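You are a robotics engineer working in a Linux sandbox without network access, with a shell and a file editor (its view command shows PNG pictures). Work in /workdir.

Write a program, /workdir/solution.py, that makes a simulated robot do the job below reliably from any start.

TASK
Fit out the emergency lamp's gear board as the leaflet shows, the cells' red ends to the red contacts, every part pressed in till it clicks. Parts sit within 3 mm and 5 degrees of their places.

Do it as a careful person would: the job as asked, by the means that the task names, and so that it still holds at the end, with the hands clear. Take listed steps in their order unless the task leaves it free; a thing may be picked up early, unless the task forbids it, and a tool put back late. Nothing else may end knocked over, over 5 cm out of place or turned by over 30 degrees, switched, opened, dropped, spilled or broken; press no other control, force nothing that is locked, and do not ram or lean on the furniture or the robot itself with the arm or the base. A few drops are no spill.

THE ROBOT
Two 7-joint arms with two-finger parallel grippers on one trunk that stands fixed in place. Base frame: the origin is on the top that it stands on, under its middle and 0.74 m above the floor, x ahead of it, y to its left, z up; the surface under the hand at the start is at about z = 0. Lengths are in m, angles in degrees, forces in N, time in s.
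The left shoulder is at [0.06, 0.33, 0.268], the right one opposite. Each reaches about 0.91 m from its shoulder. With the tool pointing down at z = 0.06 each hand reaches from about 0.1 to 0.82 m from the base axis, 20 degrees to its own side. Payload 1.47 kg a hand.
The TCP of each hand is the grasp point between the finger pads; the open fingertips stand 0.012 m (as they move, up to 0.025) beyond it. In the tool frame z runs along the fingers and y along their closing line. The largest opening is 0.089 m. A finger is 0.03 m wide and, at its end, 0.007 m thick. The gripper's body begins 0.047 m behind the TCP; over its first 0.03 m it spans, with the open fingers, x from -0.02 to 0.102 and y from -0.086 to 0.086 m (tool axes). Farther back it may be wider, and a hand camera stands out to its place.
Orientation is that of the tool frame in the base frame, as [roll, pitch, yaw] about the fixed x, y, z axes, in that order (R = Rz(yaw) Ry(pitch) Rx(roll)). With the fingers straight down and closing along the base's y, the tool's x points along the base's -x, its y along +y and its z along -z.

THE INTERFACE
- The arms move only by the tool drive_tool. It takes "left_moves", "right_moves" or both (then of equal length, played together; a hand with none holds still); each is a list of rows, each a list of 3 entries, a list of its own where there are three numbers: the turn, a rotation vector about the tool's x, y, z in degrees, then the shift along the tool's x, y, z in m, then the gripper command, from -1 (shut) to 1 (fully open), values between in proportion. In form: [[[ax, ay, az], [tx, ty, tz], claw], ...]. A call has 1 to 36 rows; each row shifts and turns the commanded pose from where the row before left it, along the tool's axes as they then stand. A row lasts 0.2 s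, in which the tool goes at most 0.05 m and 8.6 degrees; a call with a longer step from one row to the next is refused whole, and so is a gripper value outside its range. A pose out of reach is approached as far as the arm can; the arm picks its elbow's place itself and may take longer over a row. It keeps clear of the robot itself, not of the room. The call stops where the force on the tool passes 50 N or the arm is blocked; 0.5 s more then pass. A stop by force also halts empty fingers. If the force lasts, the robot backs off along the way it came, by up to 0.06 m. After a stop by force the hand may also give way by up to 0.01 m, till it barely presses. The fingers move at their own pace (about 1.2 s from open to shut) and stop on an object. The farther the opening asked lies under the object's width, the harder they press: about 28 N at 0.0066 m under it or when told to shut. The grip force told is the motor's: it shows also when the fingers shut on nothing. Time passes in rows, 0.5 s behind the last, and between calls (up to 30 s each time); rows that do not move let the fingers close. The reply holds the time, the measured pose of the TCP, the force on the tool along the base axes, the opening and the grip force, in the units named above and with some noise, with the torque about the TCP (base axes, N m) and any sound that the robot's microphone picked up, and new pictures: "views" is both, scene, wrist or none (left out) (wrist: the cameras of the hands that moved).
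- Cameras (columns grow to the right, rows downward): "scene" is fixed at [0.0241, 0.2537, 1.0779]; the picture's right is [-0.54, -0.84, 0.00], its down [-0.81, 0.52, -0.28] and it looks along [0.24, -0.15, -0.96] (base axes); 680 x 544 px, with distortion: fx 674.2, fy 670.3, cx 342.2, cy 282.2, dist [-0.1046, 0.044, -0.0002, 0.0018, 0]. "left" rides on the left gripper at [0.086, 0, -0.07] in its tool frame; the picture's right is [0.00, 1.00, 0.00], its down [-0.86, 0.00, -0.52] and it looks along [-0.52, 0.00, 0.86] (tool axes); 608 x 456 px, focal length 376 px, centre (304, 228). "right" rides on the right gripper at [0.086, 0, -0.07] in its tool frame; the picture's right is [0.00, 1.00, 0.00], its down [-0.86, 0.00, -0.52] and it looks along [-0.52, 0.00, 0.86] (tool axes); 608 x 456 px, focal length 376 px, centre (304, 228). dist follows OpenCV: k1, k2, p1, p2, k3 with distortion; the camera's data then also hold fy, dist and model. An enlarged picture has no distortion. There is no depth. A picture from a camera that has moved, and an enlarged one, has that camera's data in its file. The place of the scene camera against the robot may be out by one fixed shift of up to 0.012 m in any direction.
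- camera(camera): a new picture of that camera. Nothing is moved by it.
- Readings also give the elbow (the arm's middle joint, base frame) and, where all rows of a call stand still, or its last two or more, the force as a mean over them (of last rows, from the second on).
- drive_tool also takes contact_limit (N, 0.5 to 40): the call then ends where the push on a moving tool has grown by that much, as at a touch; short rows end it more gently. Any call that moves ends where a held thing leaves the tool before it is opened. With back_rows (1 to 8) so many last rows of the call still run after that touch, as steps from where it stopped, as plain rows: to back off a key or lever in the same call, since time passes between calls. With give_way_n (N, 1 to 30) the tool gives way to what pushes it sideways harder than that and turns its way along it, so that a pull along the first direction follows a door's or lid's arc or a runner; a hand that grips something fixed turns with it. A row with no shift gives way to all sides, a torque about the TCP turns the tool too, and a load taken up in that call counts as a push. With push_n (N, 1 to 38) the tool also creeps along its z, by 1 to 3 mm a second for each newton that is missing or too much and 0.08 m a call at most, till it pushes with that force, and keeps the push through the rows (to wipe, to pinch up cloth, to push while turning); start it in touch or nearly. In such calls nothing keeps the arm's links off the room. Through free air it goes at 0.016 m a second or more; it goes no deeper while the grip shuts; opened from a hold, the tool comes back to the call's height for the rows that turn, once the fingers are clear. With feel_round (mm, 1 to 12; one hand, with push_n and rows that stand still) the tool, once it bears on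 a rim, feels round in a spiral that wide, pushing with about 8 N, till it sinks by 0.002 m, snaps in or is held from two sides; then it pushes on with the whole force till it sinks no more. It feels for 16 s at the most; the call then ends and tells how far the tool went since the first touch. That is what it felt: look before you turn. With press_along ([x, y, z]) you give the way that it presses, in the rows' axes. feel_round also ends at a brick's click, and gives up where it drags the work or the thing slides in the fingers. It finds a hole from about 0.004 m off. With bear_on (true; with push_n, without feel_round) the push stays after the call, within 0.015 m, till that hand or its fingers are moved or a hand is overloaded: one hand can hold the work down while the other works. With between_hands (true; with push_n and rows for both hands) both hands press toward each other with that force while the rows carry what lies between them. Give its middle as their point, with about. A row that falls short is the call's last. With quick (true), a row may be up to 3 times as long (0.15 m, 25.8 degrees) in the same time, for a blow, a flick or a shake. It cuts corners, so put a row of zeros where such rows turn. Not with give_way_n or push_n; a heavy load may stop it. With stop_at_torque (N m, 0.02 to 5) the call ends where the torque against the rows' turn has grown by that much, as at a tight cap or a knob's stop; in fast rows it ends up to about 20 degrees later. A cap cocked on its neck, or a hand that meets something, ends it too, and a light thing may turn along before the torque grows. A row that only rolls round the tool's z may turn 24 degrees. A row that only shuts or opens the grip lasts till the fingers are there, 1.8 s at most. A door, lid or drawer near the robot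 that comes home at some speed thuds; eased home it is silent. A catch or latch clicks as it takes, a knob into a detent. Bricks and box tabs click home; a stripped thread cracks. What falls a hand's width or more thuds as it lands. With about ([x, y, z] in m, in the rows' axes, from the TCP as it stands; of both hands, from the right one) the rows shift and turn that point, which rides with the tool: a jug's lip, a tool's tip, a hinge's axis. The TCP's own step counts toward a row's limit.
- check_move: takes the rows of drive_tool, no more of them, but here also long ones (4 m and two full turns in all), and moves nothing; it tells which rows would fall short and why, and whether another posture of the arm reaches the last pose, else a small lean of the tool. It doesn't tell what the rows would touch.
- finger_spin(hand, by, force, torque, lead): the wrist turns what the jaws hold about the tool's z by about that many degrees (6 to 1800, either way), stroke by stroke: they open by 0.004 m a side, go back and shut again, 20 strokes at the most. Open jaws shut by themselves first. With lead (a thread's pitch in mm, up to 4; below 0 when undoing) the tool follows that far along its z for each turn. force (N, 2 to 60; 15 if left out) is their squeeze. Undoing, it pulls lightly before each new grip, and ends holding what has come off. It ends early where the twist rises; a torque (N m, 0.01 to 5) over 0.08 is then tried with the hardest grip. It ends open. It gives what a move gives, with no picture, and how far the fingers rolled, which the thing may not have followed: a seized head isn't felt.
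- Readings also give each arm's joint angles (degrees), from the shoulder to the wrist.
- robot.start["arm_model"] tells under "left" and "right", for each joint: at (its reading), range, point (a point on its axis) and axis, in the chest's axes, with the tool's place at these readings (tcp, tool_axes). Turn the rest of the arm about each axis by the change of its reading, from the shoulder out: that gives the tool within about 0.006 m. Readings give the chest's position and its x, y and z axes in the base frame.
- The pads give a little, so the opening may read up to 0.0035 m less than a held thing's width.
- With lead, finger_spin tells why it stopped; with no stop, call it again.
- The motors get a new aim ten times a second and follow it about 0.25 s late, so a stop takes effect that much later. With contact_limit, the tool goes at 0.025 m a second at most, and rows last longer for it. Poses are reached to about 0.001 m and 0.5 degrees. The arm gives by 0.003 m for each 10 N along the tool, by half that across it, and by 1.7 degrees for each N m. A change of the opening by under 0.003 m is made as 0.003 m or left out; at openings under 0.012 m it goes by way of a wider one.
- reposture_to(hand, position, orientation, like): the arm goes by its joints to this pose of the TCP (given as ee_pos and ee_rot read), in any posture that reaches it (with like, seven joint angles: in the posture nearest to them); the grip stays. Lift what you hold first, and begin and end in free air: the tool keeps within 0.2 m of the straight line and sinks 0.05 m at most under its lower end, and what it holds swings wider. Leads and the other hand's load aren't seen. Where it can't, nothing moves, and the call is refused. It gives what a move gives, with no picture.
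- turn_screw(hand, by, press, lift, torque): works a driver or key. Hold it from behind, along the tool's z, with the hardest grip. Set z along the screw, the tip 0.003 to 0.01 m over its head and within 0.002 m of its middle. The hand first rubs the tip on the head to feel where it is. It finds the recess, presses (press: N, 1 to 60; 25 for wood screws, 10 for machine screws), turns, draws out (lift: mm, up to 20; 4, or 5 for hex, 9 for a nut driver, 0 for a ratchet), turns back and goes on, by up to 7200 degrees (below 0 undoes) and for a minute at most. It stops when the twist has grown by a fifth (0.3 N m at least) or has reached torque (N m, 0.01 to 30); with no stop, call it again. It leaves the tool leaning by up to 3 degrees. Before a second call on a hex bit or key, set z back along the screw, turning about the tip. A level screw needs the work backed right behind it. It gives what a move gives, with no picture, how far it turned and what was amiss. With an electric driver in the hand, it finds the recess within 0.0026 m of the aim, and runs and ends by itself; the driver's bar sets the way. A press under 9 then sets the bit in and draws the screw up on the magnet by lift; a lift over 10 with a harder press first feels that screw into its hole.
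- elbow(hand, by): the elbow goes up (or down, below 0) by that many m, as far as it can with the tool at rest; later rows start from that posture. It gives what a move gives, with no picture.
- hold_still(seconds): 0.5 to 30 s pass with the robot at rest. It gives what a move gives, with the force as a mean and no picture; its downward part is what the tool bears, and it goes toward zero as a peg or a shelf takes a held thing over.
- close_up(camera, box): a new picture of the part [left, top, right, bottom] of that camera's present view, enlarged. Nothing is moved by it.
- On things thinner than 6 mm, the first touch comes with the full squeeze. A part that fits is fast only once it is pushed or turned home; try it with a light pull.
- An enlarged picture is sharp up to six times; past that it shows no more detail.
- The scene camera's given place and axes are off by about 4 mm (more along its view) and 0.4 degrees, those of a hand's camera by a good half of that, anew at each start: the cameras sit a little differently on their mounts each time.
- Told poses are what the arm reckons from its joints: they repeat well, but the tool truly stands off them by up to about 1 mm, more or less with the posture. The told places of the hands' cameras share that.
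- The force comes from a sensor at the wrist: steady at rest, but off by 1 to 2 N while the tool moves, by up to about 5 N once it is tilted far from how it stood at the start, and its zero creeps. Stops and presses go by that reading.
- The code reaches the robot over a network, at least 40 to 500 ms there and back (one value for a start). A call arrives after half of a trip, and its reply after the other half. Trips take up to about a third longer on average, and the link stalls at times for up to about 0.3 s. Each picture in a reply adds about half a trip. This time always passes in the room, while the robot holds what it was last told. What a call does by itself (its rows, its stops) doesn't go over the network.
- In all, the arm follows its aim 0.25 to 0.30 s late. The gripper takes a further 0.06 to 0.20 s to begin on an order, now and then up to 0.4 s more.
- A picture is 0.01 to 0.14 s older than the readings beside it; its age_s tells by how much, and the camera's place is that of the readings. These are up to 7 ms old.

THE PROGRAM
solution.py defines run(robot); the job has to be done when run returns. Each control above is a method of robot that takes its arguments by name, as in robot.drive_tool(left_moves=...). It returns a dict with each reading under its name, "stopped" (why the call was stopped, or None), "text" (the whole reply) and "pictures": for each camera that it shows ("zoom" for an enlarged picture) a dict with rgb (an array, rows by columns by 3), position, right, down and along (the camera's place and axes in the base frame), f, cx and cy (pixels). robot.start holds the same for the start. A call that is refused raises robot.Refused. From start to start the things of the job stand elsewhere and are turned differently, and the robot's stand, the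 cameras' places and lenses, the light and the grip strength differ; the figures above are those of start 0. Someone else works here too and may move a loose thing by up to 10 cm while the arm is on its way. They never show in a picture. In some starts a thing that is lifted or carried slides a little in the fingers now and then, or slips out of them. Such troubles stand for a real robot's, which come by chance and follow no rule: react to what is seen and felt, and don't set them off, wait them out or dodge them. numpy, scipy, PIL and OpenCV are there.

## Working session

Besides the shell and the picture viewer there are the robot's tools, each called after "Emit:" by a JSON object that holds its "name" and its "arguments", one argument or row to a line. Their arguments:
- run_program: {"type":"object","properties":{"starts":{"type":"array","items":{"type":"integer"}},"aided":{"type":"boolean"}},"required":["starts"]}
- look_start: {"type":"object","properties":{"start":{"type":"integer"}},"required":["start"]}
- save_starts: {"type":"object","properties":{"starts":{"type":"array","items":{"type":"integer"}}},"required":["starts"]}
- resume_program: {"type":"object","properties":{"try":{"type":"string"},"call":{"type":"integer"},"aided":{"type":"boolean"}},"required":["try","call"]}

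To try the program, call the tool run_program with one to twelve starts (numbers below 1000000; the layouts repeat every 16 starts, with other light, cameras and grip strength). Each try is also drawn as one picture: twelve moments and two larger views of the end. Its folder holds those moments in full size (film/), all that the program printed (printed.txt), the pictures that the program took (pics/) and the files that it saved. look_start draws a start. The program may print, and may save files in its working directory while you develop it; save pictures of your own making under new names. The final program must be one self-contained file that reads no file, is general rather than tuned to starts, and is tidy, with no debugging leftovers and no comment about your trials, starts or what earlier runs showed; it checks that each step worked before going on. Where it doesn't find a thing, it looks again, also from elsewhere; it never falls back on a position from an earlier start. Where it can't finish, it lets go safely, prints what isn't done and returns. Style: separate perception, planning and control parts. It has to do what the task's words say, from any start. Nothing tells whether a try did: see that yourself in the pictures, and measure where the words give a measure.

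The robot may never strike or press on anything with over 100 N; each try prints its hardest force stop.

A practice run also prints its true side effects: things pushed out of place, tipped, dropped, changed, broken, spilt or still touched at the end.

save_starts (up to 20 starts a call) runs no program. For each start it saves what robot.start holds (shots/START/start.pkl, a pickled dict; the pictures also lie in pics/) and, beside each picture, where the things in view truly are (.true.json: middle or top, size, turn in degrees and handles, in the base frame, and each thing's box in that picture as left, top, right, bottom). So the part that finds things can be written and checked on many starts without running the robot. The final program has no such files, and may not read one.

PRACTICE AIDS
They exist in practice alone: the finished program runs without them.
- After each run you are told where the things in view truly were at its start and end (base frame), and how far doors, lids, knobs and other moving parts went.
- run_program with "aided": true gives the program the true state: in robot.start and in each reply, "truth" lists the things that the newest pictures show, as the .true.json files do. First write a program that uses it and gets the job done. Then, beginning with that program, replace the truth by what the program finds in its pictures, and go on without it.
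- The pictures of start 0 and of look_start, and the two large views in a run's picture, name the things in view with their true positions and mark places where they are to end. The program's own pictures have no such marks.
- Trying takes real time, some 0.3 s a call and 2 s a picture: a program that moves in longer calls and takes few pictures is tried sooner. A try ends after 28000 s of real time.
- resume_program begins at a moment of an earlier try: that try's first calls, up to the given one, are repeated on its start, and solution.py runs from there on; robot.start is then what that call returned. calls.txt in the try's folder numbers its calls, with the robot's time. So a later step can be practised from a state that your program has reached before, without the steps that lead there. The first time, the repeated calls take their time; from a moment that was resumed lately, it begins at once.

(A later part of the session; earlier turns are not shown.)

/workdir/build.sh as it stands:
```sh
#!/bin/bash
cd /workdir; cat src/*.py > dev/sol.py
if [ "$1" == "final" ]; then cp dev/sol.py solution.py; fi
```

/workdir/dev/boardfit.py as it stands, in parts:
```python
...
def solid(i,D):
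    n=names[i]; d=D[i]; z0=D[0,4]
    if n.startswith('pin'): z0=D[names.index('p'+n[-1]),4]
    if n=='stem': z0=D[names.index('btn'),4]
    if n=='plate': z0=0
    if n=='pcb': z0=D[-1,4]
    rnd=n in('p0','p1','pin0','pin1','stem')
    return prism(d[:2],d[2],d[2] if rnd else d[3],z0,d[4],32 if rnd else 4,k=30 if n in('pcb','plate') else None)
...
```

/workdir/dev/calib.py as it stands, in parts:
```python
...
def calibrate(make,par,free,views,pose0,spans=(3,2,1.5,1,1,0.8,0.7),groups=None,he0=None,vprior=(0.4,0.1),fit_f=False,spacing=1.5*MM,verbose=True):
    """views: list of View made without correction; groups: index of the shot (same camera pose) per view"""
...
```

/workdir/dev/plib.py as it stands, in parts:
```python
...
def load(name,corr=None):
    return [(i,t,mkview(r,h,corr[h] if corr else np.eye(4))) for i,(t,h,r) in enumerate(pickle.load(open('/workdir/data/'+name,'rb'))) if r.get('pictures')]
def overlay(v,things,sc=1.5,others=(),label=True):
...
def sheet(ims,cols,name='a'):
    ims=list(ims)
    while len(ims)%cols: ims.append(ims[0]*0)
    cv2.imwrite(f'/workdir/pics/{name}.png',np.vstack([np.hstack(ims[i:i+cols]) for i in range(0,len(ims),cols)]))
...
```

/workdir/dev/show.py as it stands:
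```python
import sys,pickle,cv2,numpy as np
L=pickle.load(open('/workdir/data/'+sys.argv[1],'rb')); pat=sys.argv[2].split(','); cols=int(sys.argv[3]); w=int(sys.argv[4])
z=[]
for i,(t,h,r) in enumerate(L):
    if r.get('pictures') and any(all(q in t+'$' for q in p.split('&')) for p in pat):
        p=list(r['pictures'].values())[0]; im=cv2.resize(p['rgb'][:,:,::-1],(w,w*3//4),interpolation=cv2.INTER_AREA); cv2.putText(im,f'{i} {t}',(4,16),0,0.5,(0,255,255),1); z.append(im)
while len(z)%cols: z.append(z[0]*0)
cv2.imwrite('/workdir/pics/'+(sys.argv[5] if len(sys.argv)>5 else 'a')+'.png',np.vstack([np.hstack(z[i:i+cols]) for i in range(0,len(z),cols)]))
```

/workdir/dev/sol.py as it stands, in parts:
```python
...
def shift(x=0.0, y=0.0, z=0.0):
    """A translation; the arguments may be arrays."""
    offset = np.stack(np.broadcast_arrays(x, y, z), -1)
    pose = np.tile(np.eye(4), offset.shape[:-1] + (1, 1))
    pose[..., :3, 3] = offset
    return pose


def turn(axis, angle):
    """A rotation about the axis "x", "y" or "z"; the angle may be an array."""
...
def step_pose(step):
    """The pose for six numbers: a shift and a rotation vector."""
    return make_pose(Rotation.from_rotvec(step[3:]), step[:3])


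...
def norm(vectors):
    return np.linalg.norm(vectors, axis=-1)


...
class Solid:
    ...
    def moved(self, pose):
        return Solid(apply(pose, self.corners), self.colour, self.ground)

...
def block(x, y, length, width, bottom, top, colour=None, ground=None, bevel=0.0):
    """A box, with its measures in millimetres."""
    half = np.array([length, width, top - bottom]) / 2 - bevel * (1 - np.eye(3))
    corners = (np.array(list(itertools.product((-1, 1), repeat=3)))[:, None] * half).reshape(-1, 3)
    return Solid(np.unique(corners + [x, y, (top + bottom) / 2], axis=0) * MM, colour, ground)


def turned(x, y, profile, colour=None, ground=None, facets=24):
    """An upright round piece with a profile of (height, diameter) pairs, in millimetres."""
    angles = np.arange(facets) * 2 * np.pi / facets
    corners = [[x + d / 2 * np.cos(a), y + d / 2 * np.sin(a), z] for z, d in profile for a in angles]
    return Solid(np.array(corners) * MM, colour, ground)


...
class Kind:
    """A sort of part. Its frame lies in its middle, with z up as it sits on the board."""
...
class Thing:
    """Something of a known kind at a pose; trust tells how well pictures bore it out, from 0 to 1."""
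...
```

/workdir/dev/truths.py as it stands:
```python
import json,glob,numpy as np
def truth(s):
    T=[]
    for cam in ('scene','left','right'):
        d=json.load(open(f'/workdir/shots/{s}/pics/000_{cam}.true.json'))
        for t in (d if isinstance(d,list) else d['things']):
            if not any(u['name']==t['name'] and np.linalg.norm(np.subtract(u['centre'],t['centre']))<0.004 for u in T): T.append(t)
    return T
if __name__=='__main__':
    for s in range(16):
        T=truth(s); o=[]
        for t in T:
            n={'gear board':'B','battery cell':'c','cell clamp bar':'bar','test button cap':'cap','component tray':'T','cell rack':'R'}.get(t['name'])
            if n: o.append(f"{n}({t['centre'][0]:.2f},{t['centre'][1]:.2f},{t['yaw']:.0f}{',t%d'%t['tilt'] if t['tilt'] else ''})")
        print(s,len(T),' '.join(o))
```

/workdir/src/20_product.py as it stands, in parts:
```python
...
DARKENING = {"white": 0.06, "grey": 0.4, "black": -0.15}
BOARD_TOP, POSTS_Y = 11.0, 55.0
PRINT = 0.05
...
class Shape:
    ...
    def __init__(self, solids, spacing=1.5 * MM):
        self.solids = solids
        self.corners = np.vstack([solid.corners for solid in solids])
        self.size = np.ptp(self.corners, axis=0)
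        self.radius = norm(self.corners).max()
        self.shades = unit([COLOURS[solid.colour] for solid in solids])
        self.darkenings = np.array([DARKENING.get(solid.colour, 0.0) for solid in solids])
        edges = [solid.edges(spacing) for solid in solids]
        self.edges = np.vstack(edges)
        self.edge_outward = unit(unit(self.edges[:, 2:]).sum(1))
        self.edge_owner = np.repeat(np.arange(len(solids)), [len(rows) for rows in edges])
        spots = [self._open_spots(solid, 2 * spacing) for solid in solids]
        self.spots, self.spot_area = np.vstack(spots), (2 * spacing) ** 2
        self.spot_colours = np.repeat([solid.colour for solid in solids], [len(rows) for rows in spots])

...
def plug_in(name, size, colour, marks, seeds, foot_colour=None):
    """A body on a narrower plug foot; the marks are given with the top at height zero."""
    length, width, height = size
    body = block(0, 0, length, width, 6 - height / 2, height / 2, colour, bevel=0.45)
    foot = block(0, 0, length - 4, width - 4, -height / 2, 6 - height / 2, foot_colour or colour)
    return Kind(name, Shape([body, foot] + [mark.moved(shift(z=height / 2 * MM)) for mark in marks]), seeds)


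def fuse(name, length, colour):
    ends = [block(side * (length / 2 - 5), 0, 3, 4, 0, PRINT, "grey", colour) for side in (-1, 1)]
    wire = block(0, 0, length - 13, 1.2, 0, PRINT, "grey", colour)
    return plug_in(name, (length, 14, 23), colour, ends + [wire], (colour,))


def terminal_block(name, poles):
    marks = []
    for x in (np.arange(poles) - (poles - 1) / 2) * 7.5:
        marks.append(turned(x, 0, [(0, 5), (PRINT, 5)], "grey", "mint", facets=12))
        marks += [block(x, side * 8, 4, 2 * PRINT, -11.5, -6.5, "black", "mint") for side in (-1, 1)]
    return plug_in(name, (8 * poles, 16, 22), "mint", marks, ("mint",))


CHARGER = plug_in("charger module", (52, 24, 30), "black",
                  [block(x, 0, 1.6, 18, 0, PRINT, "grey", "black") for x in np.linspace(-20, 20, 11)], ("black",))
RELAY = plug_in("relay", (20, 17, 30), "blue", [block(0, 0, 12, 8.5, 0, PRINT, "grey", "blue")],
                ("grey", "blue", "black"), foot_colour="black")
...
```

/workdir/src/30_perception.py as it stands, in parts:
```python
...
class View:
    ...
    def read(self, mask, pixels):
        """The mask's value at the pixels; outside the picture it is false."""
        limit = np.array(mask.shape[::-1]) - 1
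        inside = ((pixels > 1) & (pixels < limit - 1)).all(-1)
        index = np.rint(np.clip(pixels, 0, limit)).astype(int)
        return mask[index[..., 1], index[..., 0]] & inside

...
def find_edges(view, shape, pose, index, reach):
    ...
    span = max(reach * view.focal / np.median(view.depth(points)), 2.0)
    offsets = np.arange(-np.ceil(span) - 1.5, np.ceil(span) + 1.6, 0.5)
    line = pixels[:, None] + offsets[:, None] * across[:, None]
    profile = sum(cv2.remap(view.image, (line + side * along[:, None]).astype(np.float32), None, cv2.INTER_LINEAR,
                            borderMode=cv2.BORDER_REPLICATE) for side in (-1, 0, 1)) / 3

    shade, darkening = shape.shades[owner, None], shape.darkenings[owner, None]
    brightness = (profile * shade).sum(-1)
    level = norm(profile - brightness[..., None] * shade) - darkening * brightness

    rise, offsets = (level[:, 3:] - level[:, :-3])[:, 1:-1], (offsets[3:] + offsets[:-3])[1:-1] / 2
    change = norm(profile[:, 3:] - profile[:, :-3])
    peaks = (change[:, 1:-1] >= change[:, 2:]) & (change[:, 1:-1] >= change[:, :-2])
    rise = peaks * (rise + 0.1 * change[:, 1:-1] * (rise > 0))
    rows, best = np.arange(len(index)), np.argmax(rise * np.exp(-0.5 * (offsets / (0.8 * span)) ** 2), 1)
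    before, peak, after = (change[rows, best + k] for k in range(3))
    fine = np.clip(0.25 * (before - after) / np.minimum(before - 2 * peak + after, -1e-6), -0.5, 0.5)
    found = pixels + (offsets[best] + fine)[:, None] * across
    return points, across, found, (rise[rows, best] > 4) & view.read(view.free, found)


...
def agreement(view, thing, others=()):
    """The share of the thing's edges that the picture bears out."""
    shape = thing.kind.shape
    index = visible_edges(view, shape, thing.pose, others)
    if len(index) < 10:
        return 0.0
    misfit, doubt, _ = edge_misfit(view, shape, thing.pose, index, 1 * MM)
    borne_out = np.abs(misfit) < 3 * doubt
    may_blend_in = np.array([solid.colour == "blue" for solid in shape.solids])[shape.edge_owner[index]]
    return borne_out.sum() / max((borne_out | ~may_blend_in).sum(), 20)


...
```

View /workdir/pics/a.png

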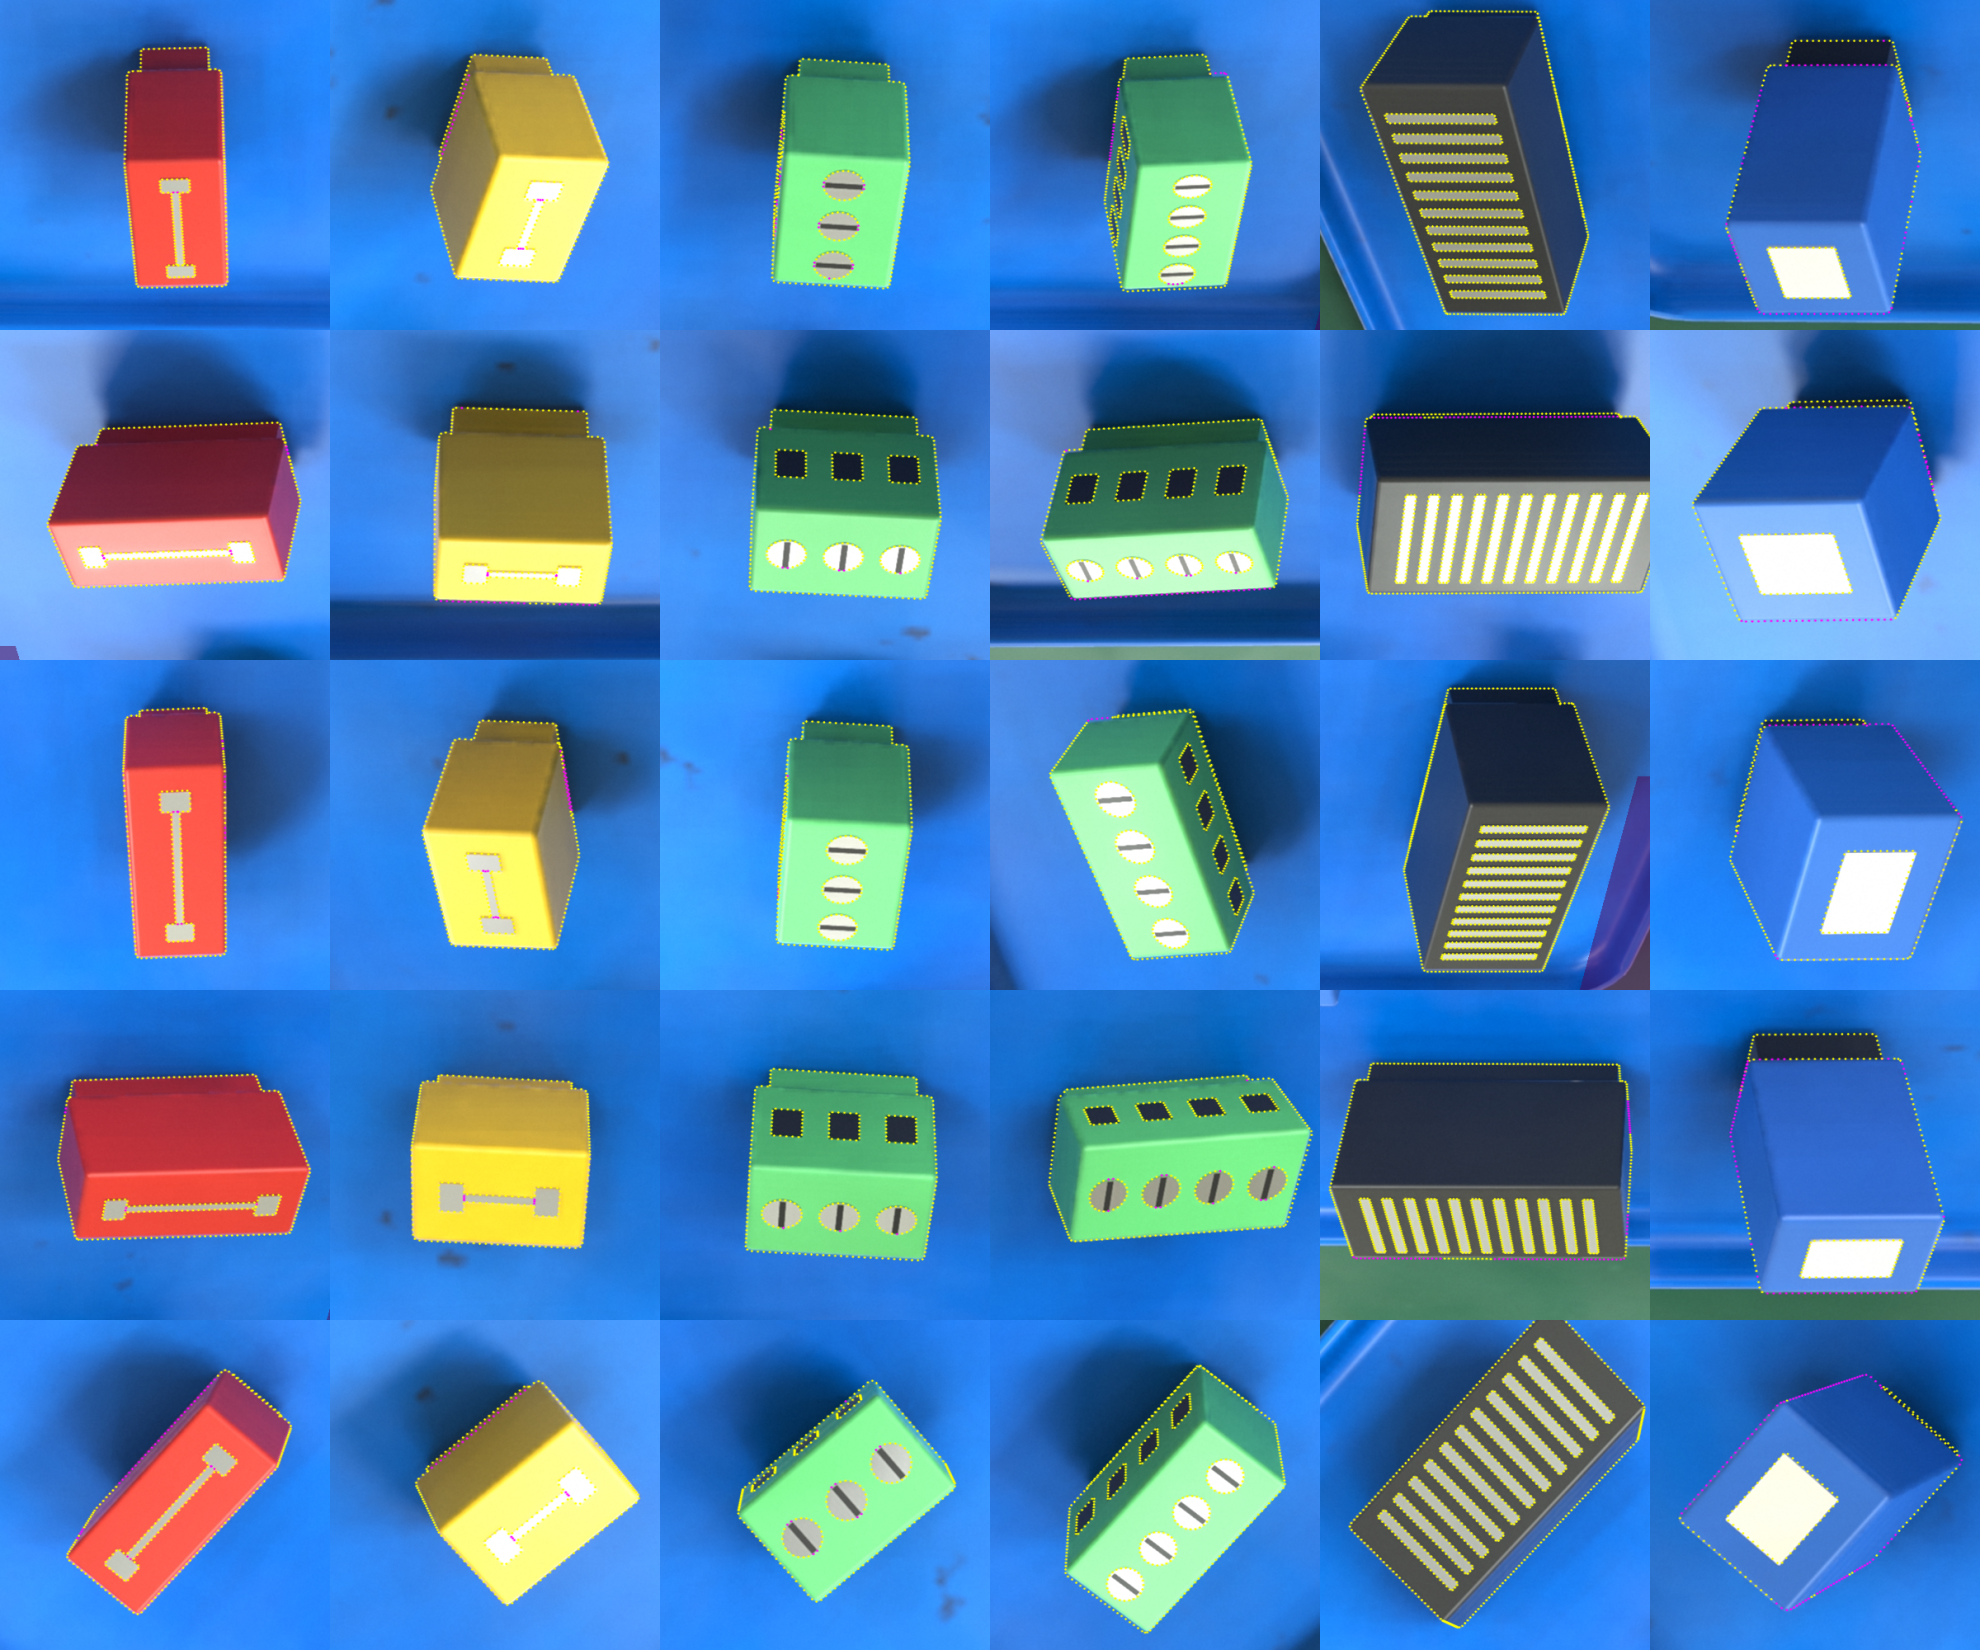

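```bash
cd /workdir; python - <<'E'
s=open('src/20_product.py').read()
s=s.replace("colour, bevel=0.45)","colour, bevel=0.55)")
s=s.replace("foot = block(0, 0, length - 4, width - 4, -height / 2, 6 - height / 2, foot_colour or colour)","foot = block(0, 0, length - 4, width - 4, -height / 2, 6.5 - height / 2, foot_colour or colour, bevel=0.5)")
s=s.replace("0, 3, 4, 0, PRINT","0, 3.1, 4.1, 0, PRINT").replace("[(0, 5), (PRINT, 5)]","[(0, 5.35), (PRINT, 5.35)]").replace("-11.5, -6.5,","-11.4, -6.4,")
s=s.replace("block(x, 0, 1.6, 18,","block(x, 0, 1.8, 18.1,").replace("block(0, 0, 12, 8.5,","block(0, 0, 11.2, 8.2,")
open('src/20_product.py','w').write(s)
s=open('src/30_perception.py').read()
s=s.replace("rise = peaks * (rise + 0.1 * change[:, 1:-1] * (rise > 0))","rise = peaks * (rise + change[:, 1:-1] * np.where(shape.blends_in[owner, None], 0.7, 0.1 * (rise > 0)))")
s=s.replace('''    may_blend_in = np.array([solid.colour == "blue" for solid in shape.solids])[shape.edge_owner[index]]
''','''    may_blend_in = shape.blends_in[shape.edge_owner[index]]
''')
open('src/30_perception.py','w').write(s)
s=open('src/20_product.py').read()
s=s.replace('''        edges = [solid.edges''','''        self.blends_in = np.array([solid.colour == TRAY_COLOUR for solid in solids])
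        edges = [solid.edges''').replace('BOARD_TOP, POSTS_Y =','TRAY_COLOUR = "blue"\nBOARD_TOP, POSTS_Y =')
open('src/20_product.py','w').write(s)
E
./build.sh; python dev/show.py phys14.pkl 'cell:abovez,cell:atz,cell:heldz,cell:hoverz,cell:afterz,bar:abovez,bar:atz,bar:heldz,bar:hoverz,bar:afterz,cap:abovez,cap:atz,cap:heldz,cap:hoverz,cap:afterz' 5 400 a; python - <<'E'
import pickle
L=pickle.load(open('/workdir/data/phys14.pkl','rb'))
for i in (3,37,71,33,67,101):
    for t in L[i][2]['truth']:
        if t['name'] in L[i][0] or t['name']=='gear board': print(i,t)
E
```

```text
3 {'name': 'gear board', 'centre': [0.38, 0.031, 0.022], 'size': [0.244, 0.136, 0.043], 'yaw': -96.0, 'tilt': 0, 'foot_top_z': [0.0, 0.043]}
3 {'name': 'battery cell', 'centre': [0.47, 0.228, 0.009], 'size': [0.065, 0.018, 0.018], 'yaw': -12.0, 'tilt': 0, 'foot_top_z': [0.0, 0.018]}
3 {'name': 'battery cell', 'centre': [0.076, 0.187, 0.009], 'size': [0.065, 0.018, 0.018], 'yaw': -67.0, 'tilt': 0, 'foot_top_z': [0.0, 0.018]}
3 {'name': 'battery cell', 'centre': [0.176, 0.024, 0.009], 'size': [0.065, 0.018, 0.018], 'yaw': -2.0, 'tilt': 0, 'foot_top_z': [0.0, 0.018]}
37 {'name': 'gear board', 'centre': [0.38, 0.032, 0.022], 'size': [0.244, 0.136, 0.043], 'yaw': -96.0, 'tilt': 0, 'foot_top_z': [0.0, 0.043]}
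37 {'name': 'cell clamp bar', 'centre': [0.471, 0.34, 0.005], 'size': [0.016, 0.128, 0.009], 'yaw': -93.0, 'tilt': 0, 'foot_top_z': [0.0, 0.009]}
71 {'name': 'gear board', 'centre': [0.38, 0.032, 0.022], 'size': [0.244, 0.136, 0.043], 'yaw': -96.0, 'tilt': 0, 'foot_top_z': [0.0, 0.043]}
71 {'name': 'test button cap', 'centre': [0.306, 0.433, 0.007], 'size': [0.016, 0.016, 0.014], 'yaw': 9.0, 'tilt': 0, 'foot_top_z': [0.0, 0.014]}
33 {'name': 'gear board', 'centre': [0.38, 0.032, 0.022], 'size': [0.244, 0.136, 0.043], 'yaw': -96.0, 'tilt': 0, 'foot_top_z': [0.0, 0.043]}
33 {'name': 'battery cell', 'centre': [0.388, 0.107, 0.024], 'size': [0.065, 0.018, 0.018], 'yaw': -96.0, 'tilt': 2, 'foot_top_z': [0.015, 0.034]}
33 {'name': 'battery cell', 'centre': [0.076, 0.187, 0.009], 'size': [0.065, 0.018, 0.018], 'yaw': -67.0, 'tilt': 0, 'foot_top_z': [0.0, 0.018]}
33 {'name': 'battery cell', 'centre': [0.176, 0.024, 0.009], 'size': [0.065, 0.018, 0.018], 'yaw': -2.0, 'tilt': 0, 'foot_top_z': [0.0, 0.018]}
67 {'name': 'gear board', 'centre': [0.38, 0.032, 0.022], 'size': [0.244, 0.136, 0.043], 'yaw': -96.0, 'tilt': 0, 'foot_top_z': [0.0, 0.043]}
67 {'name': 'cell clamp bar', 'centre': [0.388, 0.106, 0.038], 'size': [0.016, 0.128, 0.009], 'yaw': -96.0, 'tilt': 0, 'foot_top_z': [0.034, 0.043]}
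101 {'name': 'gear board', 'centre': [0.38, 0.032, 0.022], 'size': [0.244, 0.136, 0.043], 'yaw': -96.0, 'tilt': 0, 'foot_top_z': [0.0, 0.043]}
101 {'name': 'test button cap', 'centre': [0.382, -0.082, 0.019], 'size': [0.016, 0.016, 0.014], 'yaw': 68.0, 'tilt': 90, 'foot_top_z': [0.009, 0.028]}
```

View /workdir/pics/a.png

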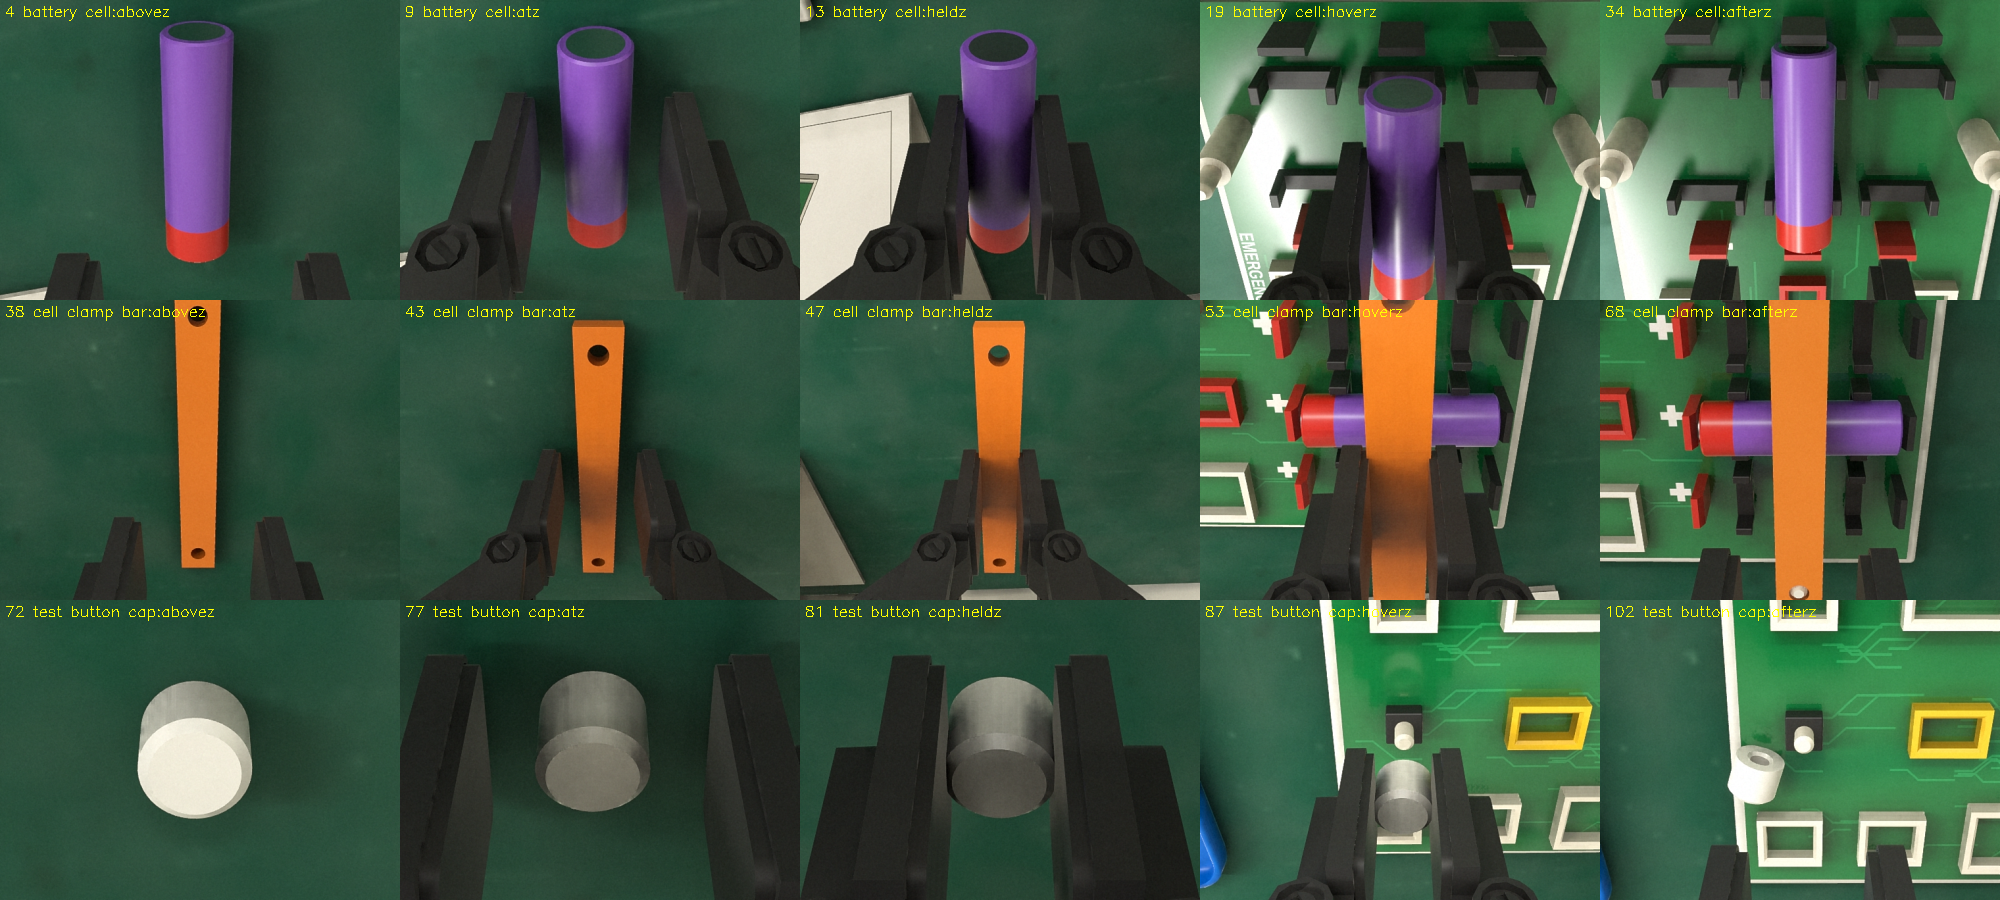

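```bash
cd /workdir; cat > dev/cal_parts2.py <<'E'
from calib import *
L={i:v for i,t,v in load('phys14.pkl')}
pose=shift(.38,.032,0)@turn('z',-96*DEG)
_,pose,he,_=calibrate(lambda p:BOARD.shape.solids,{},[],[L[i] for i in (33,52,67,86,101)],pose,spans=(5,4,3,2,1.5,1,1))
_,pose,her,_=calibrate(lambda p:BOARD.shape.solids,{},[],[L[i] for i in (121,136,155,170,189,204,223,238)],pose,spans=(5,4,3,2,1.5,1,1))
pickle.dump({'left':step_pose(he),'right':step_pose(her)},open('/workdir/data/he14.pkl','wb'))
G=lambda p:type('P',(),p)
def cell(p):
    g=G(p)
    return [turned(0,0,[(-32.5,g.d-1.4),(-31.8,g.d),(g.r,g.d)],'purple').moved(ON_END),turned(0,0,[(g.r,g.d),(g.e-.7,g.d),(g.e,g.d-1.4)],'red').moved(ON_END)]
def bar(p):
    g=G(p)
    return [block(0,0,g.l,g.w,-4.5,g.t,'orange')]+[turned(x,0,[(g.t,g.d),(g.t+PRINT,g.d)],'black','orange',12) for x in (-g.x,g.x)]
def cap(p):
    g=G(p)
    return [turned(0,0,[(-7,g.d),(g.t-1.5,g.d),(g.t,g.d-3)],'white')]
ims=[]
for make,p,ids,c,yaw in ((cell,dict(d=18,r=21,e=31.7),(3,4,8,9),[.47,.228,.009],-12),(bar,dict(l=128,w=16,t=4.5,d=7,x=55),(37,38,42,43),[.471,.34,.0045],-3),(cap,dict(d=16,t=7),(71,72,76,77),[.306,.433,.007],0)):
    V=[L[i] for i in ids]; base=[v.pose.copy() for v in V]
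    pose=shift(*c)@turn('z',yaw*DEG)
    _,pose,_,_=calibrate(make,p,[],V,pose,he0=he,spans=(3,2,1.5),verbose=False,groups=[0,0,1,1])
    for v,b in zip(V,base): v.pose=b
    par,pose,_,shape=calibrate(make,p,list(p),V,pose,he0=he,spans=(1.5,1,1,0.7,0.7),spacing=0.8*MM,groups=[0,0,1,1],vprior=(0.15,0.03))
    ims+=[overlay(v,[Thing(Kind('',shape,()),pose)],1,label=False) for v in V[1::2]]
sheet([ims[i*2+j] for j in range(2) for i in range(3)],3)
E
python dev/cal_parts2.py
```

```text
med 0.07937363755054347 n 6841 he [ 0.4986 -0.9382 -0.5151] [-0.1417 -0.1041 -0.0049] df 2.0783204536206336e-12 dv rms [0.0904 0.0487 0.0382] [0.0252 0.0394 0.0161]
pose [380.6817  31.6086  -3.2071] -96.26298732135754 0.07332453999873326

med 0.07719572203450431 n 8391 he [-0.0375  0.1258 -0.1025] [ 0.213  -0.1269 -0.2338] df 6.411780622674153e-12 dv rms [0.232  0.0316 0.1473] [0.0335 0.0262 0.0272]
pose [378.0114  33.5707  -3.1122] -96.07004611698375 0.07260770635921678

med 0.03306251659114679 n 819 he [ 0.4986 -0.9382 -0.5151] [-0.1417 -0.1041 -0.0049] df 5.829888210239826e-13 dv rms [0.0248 0.0269 0.0169] [0.0026 0.0006 0.0033]
pose [470.3176 227.0963   6.2939] -11.891095819947243 0.59783422841138
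d=18.11(0.09) r=21.08(0.21) e=31.80(0.25)
med 0.033762941467308155 n 632 he [ 0.4986 -0.9382 -0.5151] [-0.1416 -0.1041 -0.0048] df -1.1994724724646455e-12 dv rms [0.0485 0.0758 0.0425] [0.0064 0.0085 0.0061]
pose [471.6418 339.212    0.5307] -3.075279008163547 0.13289573249141484
l=128.62(0.52) w=16.28(0.10) t=4.82(0.49) d=7.13(0.05) x=55.15(0.21)
med 0.022269868234849333 n 404 he [ 0.4986 -0.9382 -0.5151] [-0.1417 -0.1041 -0.0049] df 8.501104554746285e-14 dv rms [0.0257 0.0073 0.0043] [0.0008 0.003  0.    ]
pose [307.3328 432.2057   3.7978] -0.4227737137250878 0.29181224684528095
d=16.15(0.10) t=6.61(0.16)
```

View /workdir/pics/a.png

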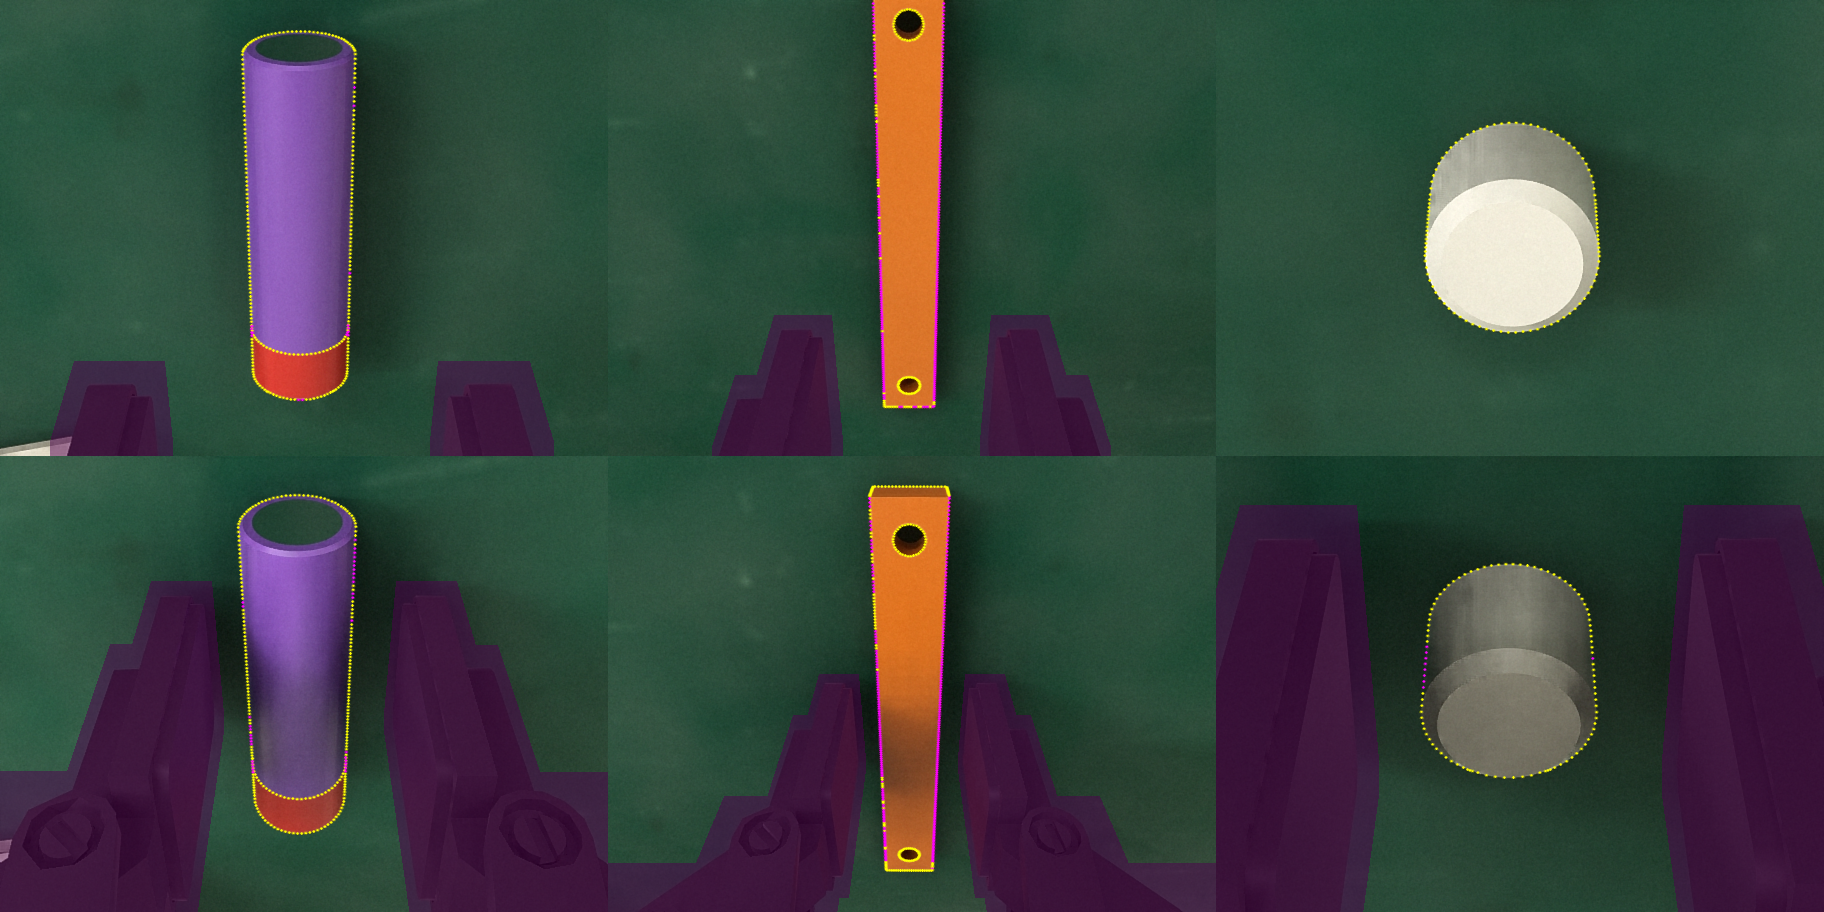

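```bash
cd /workdir; python - <<'E'
import sys; sys.path.insert(0,'dev')
from truths import *
for s in range(0,36):
    T=truth(s); print(s,[(t['name'][:4],t['foot_top_z']) for t in T if t['name'] in('gear board','component tray','cell clamp bar')],end='; ')
s=open('src/30_perception.py').read()
s=s.replace("level = norm(profile - brightness[..., None] * shade) - darkening * brightness","level = 130 * norm(profile - brightness[..., None] * shade) / (norm(profile) + 35) - darkening * brightness")
open('src/30_perception.py','w').write(s)
E
./build.sh; echo; python dev/cal_parts2.py; cat dev/cols.py | head -40
```

```text
0 [('gear', [0.0, 0.043]), ('cell', [0.0, 0.009])]; 1 [('gear', [0.0, 0.043]), ('cell', [0.0, 0.009])]; 2 [('gear', [0.0, 0.043]), ('cell', [0.0, 0.009]), ('comp', [0.0, 0.012])]; 3 [('gear', [0.0, 0.043]), ('cell', [0.0, 0.009])]; 4 [('gear', [0.0, 0.043]), ('cell', [0.0, 0.009]), ('comp', [0.0, 0.012])]; 5 [('gear', [0.0, 0.043]), ('cell', [0.0, 0.009])]; 6 [('gear', [0.0, 0.043]), ('cell', [0.0, 0.009]), ('comp', [0.0, 0.012])]; 7 [('gear', [0.0, 0.043]), ('cell', [0.0, 0.009])]; 8 [('gear', [0.0, 0.043]), ('cell', [0.0, 0.009])]; 9 [('gear', [0.0, 0.043]), ('cell', [0.0, 0.009]), ('comp', [0.0, 0.012])]; 10 [('gear', [0.0, 0.043]), ('cell', [0.0, 0.009]), ('comp', [0.0, 0.012])]; 11 [('gear', [0.0, 0.043]), ('cell', [0.0, 0.009]), ('comp', [0.0, 0.012])]; 12 [('gear', [0.0, 0.043]), ('cell', [0.0, 0.009]), ('comp', [0.0, 0.012])]; 13 [('gear', [0.0, 0.043]), ('cell', [0.0, 0.009])]; 14 [('gear', [0.0, 0.043]), ('cell', [0.0, 0.009]), ('comp', [0.0, 0.012])]; 15 [('gear', [0.0, 0.043]), ('cell', [0.0, 0.009]), ('comp', [0.0, 0.012])]; 16 [('gear', [0.0, 0.043]), ('comp', [0.0, 0.012])]; 17 [('gear', [0.0, 0.043]), ('cell', [0.0, 0.009])]; 18 [('gear',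 [0.0, 0.043]), ('cell', [0.0, 0.009])]; 19 [('gear', [0.0, 0.043]), ('cell', [0.0, 0.009]), ('comp', [0.0, 0.012])]; 20 [('gear', [0.0, 0.043]), ('cell', [0.0, 0.009]), ('comp', [0.0, 0.012])]; 21 [('gear', [0.0, 0.043]), ('cell', [0.0, 0.009])]; 22 [('gear', [0.0, 0.043]), ('cell', [0.0, 0.009]), ('comp', [0.0, 0.012])]; 23 [('gear', [0.0, 0.043]), ('cell', [0.0, 0.009]), ('comp', [0.0, 0.012])]; 24 [('gear', [0.0, 0.043]), ('cell', [0.0, 0.009])]; 25 [('gear', [0.0, 0.043]), ('cell', [0.0, 0.009]), ('comp', [0.0, 0.012])]; 26 [('gear', [0.0, 0.043]), ('cell', [0.0, 0.009]), ('comp', [0.0, 0.012])]; 27 [('gear', [0.0, 0.043]), ('cell', [0.0, 0.009]), ('comp', [0.0, 0.012])]; 28 [('gear', [0.0, 0.043]), ('cell', [0.0, 0.009]), ('comp', [0.0, 0.012])]; 29 [('gear', [0.0, 0.043]), ('cell', [0.0, 0.009]), ('comp', [0.0, 0.012])]; 30 [('gear', [0.0, 0.043]), ('cell', [0.0, 0.009]), ('comp', [0.0, 0.012])]; 31 [('gear', [0.0, 0.043]), ('cell', [0.0, 0.009])]; 32 [('gear', [0.0, 0.043]), ('comp', [0.0, 0.012])]; 33 [('gear', [0.0, 0.043]), ('cell', [0.0, 0.009])]; 34 [('gear', [0.0, 0.043]), ('cell', [0.0, 0.009])]; 35 [('gear', [0.0, 0.043]), ('cell', [0.0, 0.009])]; 
med 0.0800326144986646 n 6983 he [ 0.4406 -0.9038 -0.4841] [-0.1306 -0.0909 -0.0016] df 2.0129742940571957e-12 dv rms [0.0995 0.0542 0.0362] [0.0248 0.0417 0.0147]
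pose [380.6912  31.5963  -3.2309] -96.26161643167939 0.08001501647215752

med 0.07627527913160216 n 8456 he [-0.0121  0.1287 -0.1305] [ 0.2374 -0.1327 -0.2095] df 4.541355566790706e-12 dv rms [0.2468 0.0678 0.1404] [0.0153 0.0259 0.0261]
pose [378.0072  33.4876  -3.1442] -96.09333305291008 0.038634009859038164

med 0.03568144423527536 n 1025 he [ 0.4406 -0.9038 -0.4841] [-0.1306 -0.0909 -0.0016] df 8.969631177990658e-13 dv rms [0.0251 0.0323 0.0201] [0.0022 0.0026 0.0001]
pose [470.3564 227.0662   6.2575] -11.903621496411613 0.45569361741318704
d=18.16(0.08) r=21.04(0.21) e=31.75(0.25)
med 0.033802378581632576 n 1295 he [ 0.4406 -0.9038 -0.4841] [-0.1306 -0.0909 -0.0016] df -9.682899859950817e-13 dv rms [0.0426 0.0638 0.0355] [0.0053 0.0095 0.0088]
pose [471.7119 339.1855   0.1573] -3.069631428079836 0.18088142621089942
l=128.57(0.50) w=16.34(0.07) t=5.07(0.42) d=7.14(0.05) x=55.15(0.21)
med 0.022007784479270803 n 410 he [ 0.4406 -0.9038 -0.4841] [-0.1306 -0.0909 -0.0016] df 9.614777552305301e-14 dv rms [0.0319 0.0078 0.0046] [0.0008 0.0037 0.0001]
pose [307.3302 432.183    3.8084] -0.5094993525661686 0.3061750503684412
d=16.15(0.10) t=6.60(0.16)
from fit0 import *
from ortho import project
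import json, collections
C=collections.defaultdict(list); ims=[]
off={'charger module':[(0,0.0105,.015)],'plug-in relay':[(0,0,.015),(0,-.0085,0.003)],'mains fuse':[(0,.004,.0115)],'battery fuse':[(0,.004,.0115)],'wide terminal block':[(0,.0055,.011)],'battery cell':[(-.01,0,.005),(.028,0,.005)],'cell clamp bar':[(0,0,.0045)],'test button cap':[(0,0,.007)],'cell rack':[(0,0,0)],'component tray':[(.03,.03,0)],'gear board':[(-.078,0,-.011),(.03,.02,-.011)],'leaflet':[(-.2,-.09,-.122),(0,-.12,-.133)]}
for s in range(36):
    d=pickle.load(open(f'/workdir/shots/{s}/start.pkl','rb'))
    for c,p in d['pictures'].items():
        if c!='scene' and s>=16: ims.append(cv2.resize(p['rgb'][:,:,::-1],(190,142),interpolation=cv2.INTER_AREA))
        for t in json.load(open(f'/workdir/shots/{s}/pics/000_{c}.true.json'))['things']:
            for k,o in enumerate(off.get(t['name'],[])):
                P=np.array(t['centre'])+rz(np.radians(t['yaw']))@o; u,v=project(p,P[None]); H,W=p['rgb'].shape[:2]
                if 2<u[0]<W-2 and 2<v[0]<H-2: C[t['name']+str(k)].append(p['rgb'][int(v[0]),int(u[0])])
for k,v in C.items():
    v=np.array(v,np.uint8); hsv=cv2.cvtColor(v[None].astype('f4')/255,cv2.COLOR_RGB2HSV)[0]
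    print(f'{k:22s}',len(v),np.median(v,0),'H',np.percentile(hsv[:,0],[10,50,90]).round(),'S',np.percentile(hsv[:,1],[10,50,90]).round(2),'V',(np.percentile(hsv[:,2],[10,50,90])*255).round())
cv2.imwrite('/workdir/pics/a.png',np.vstack([np.hstack(ims[i*8:i*8+8]) for i in range(5)]))
```

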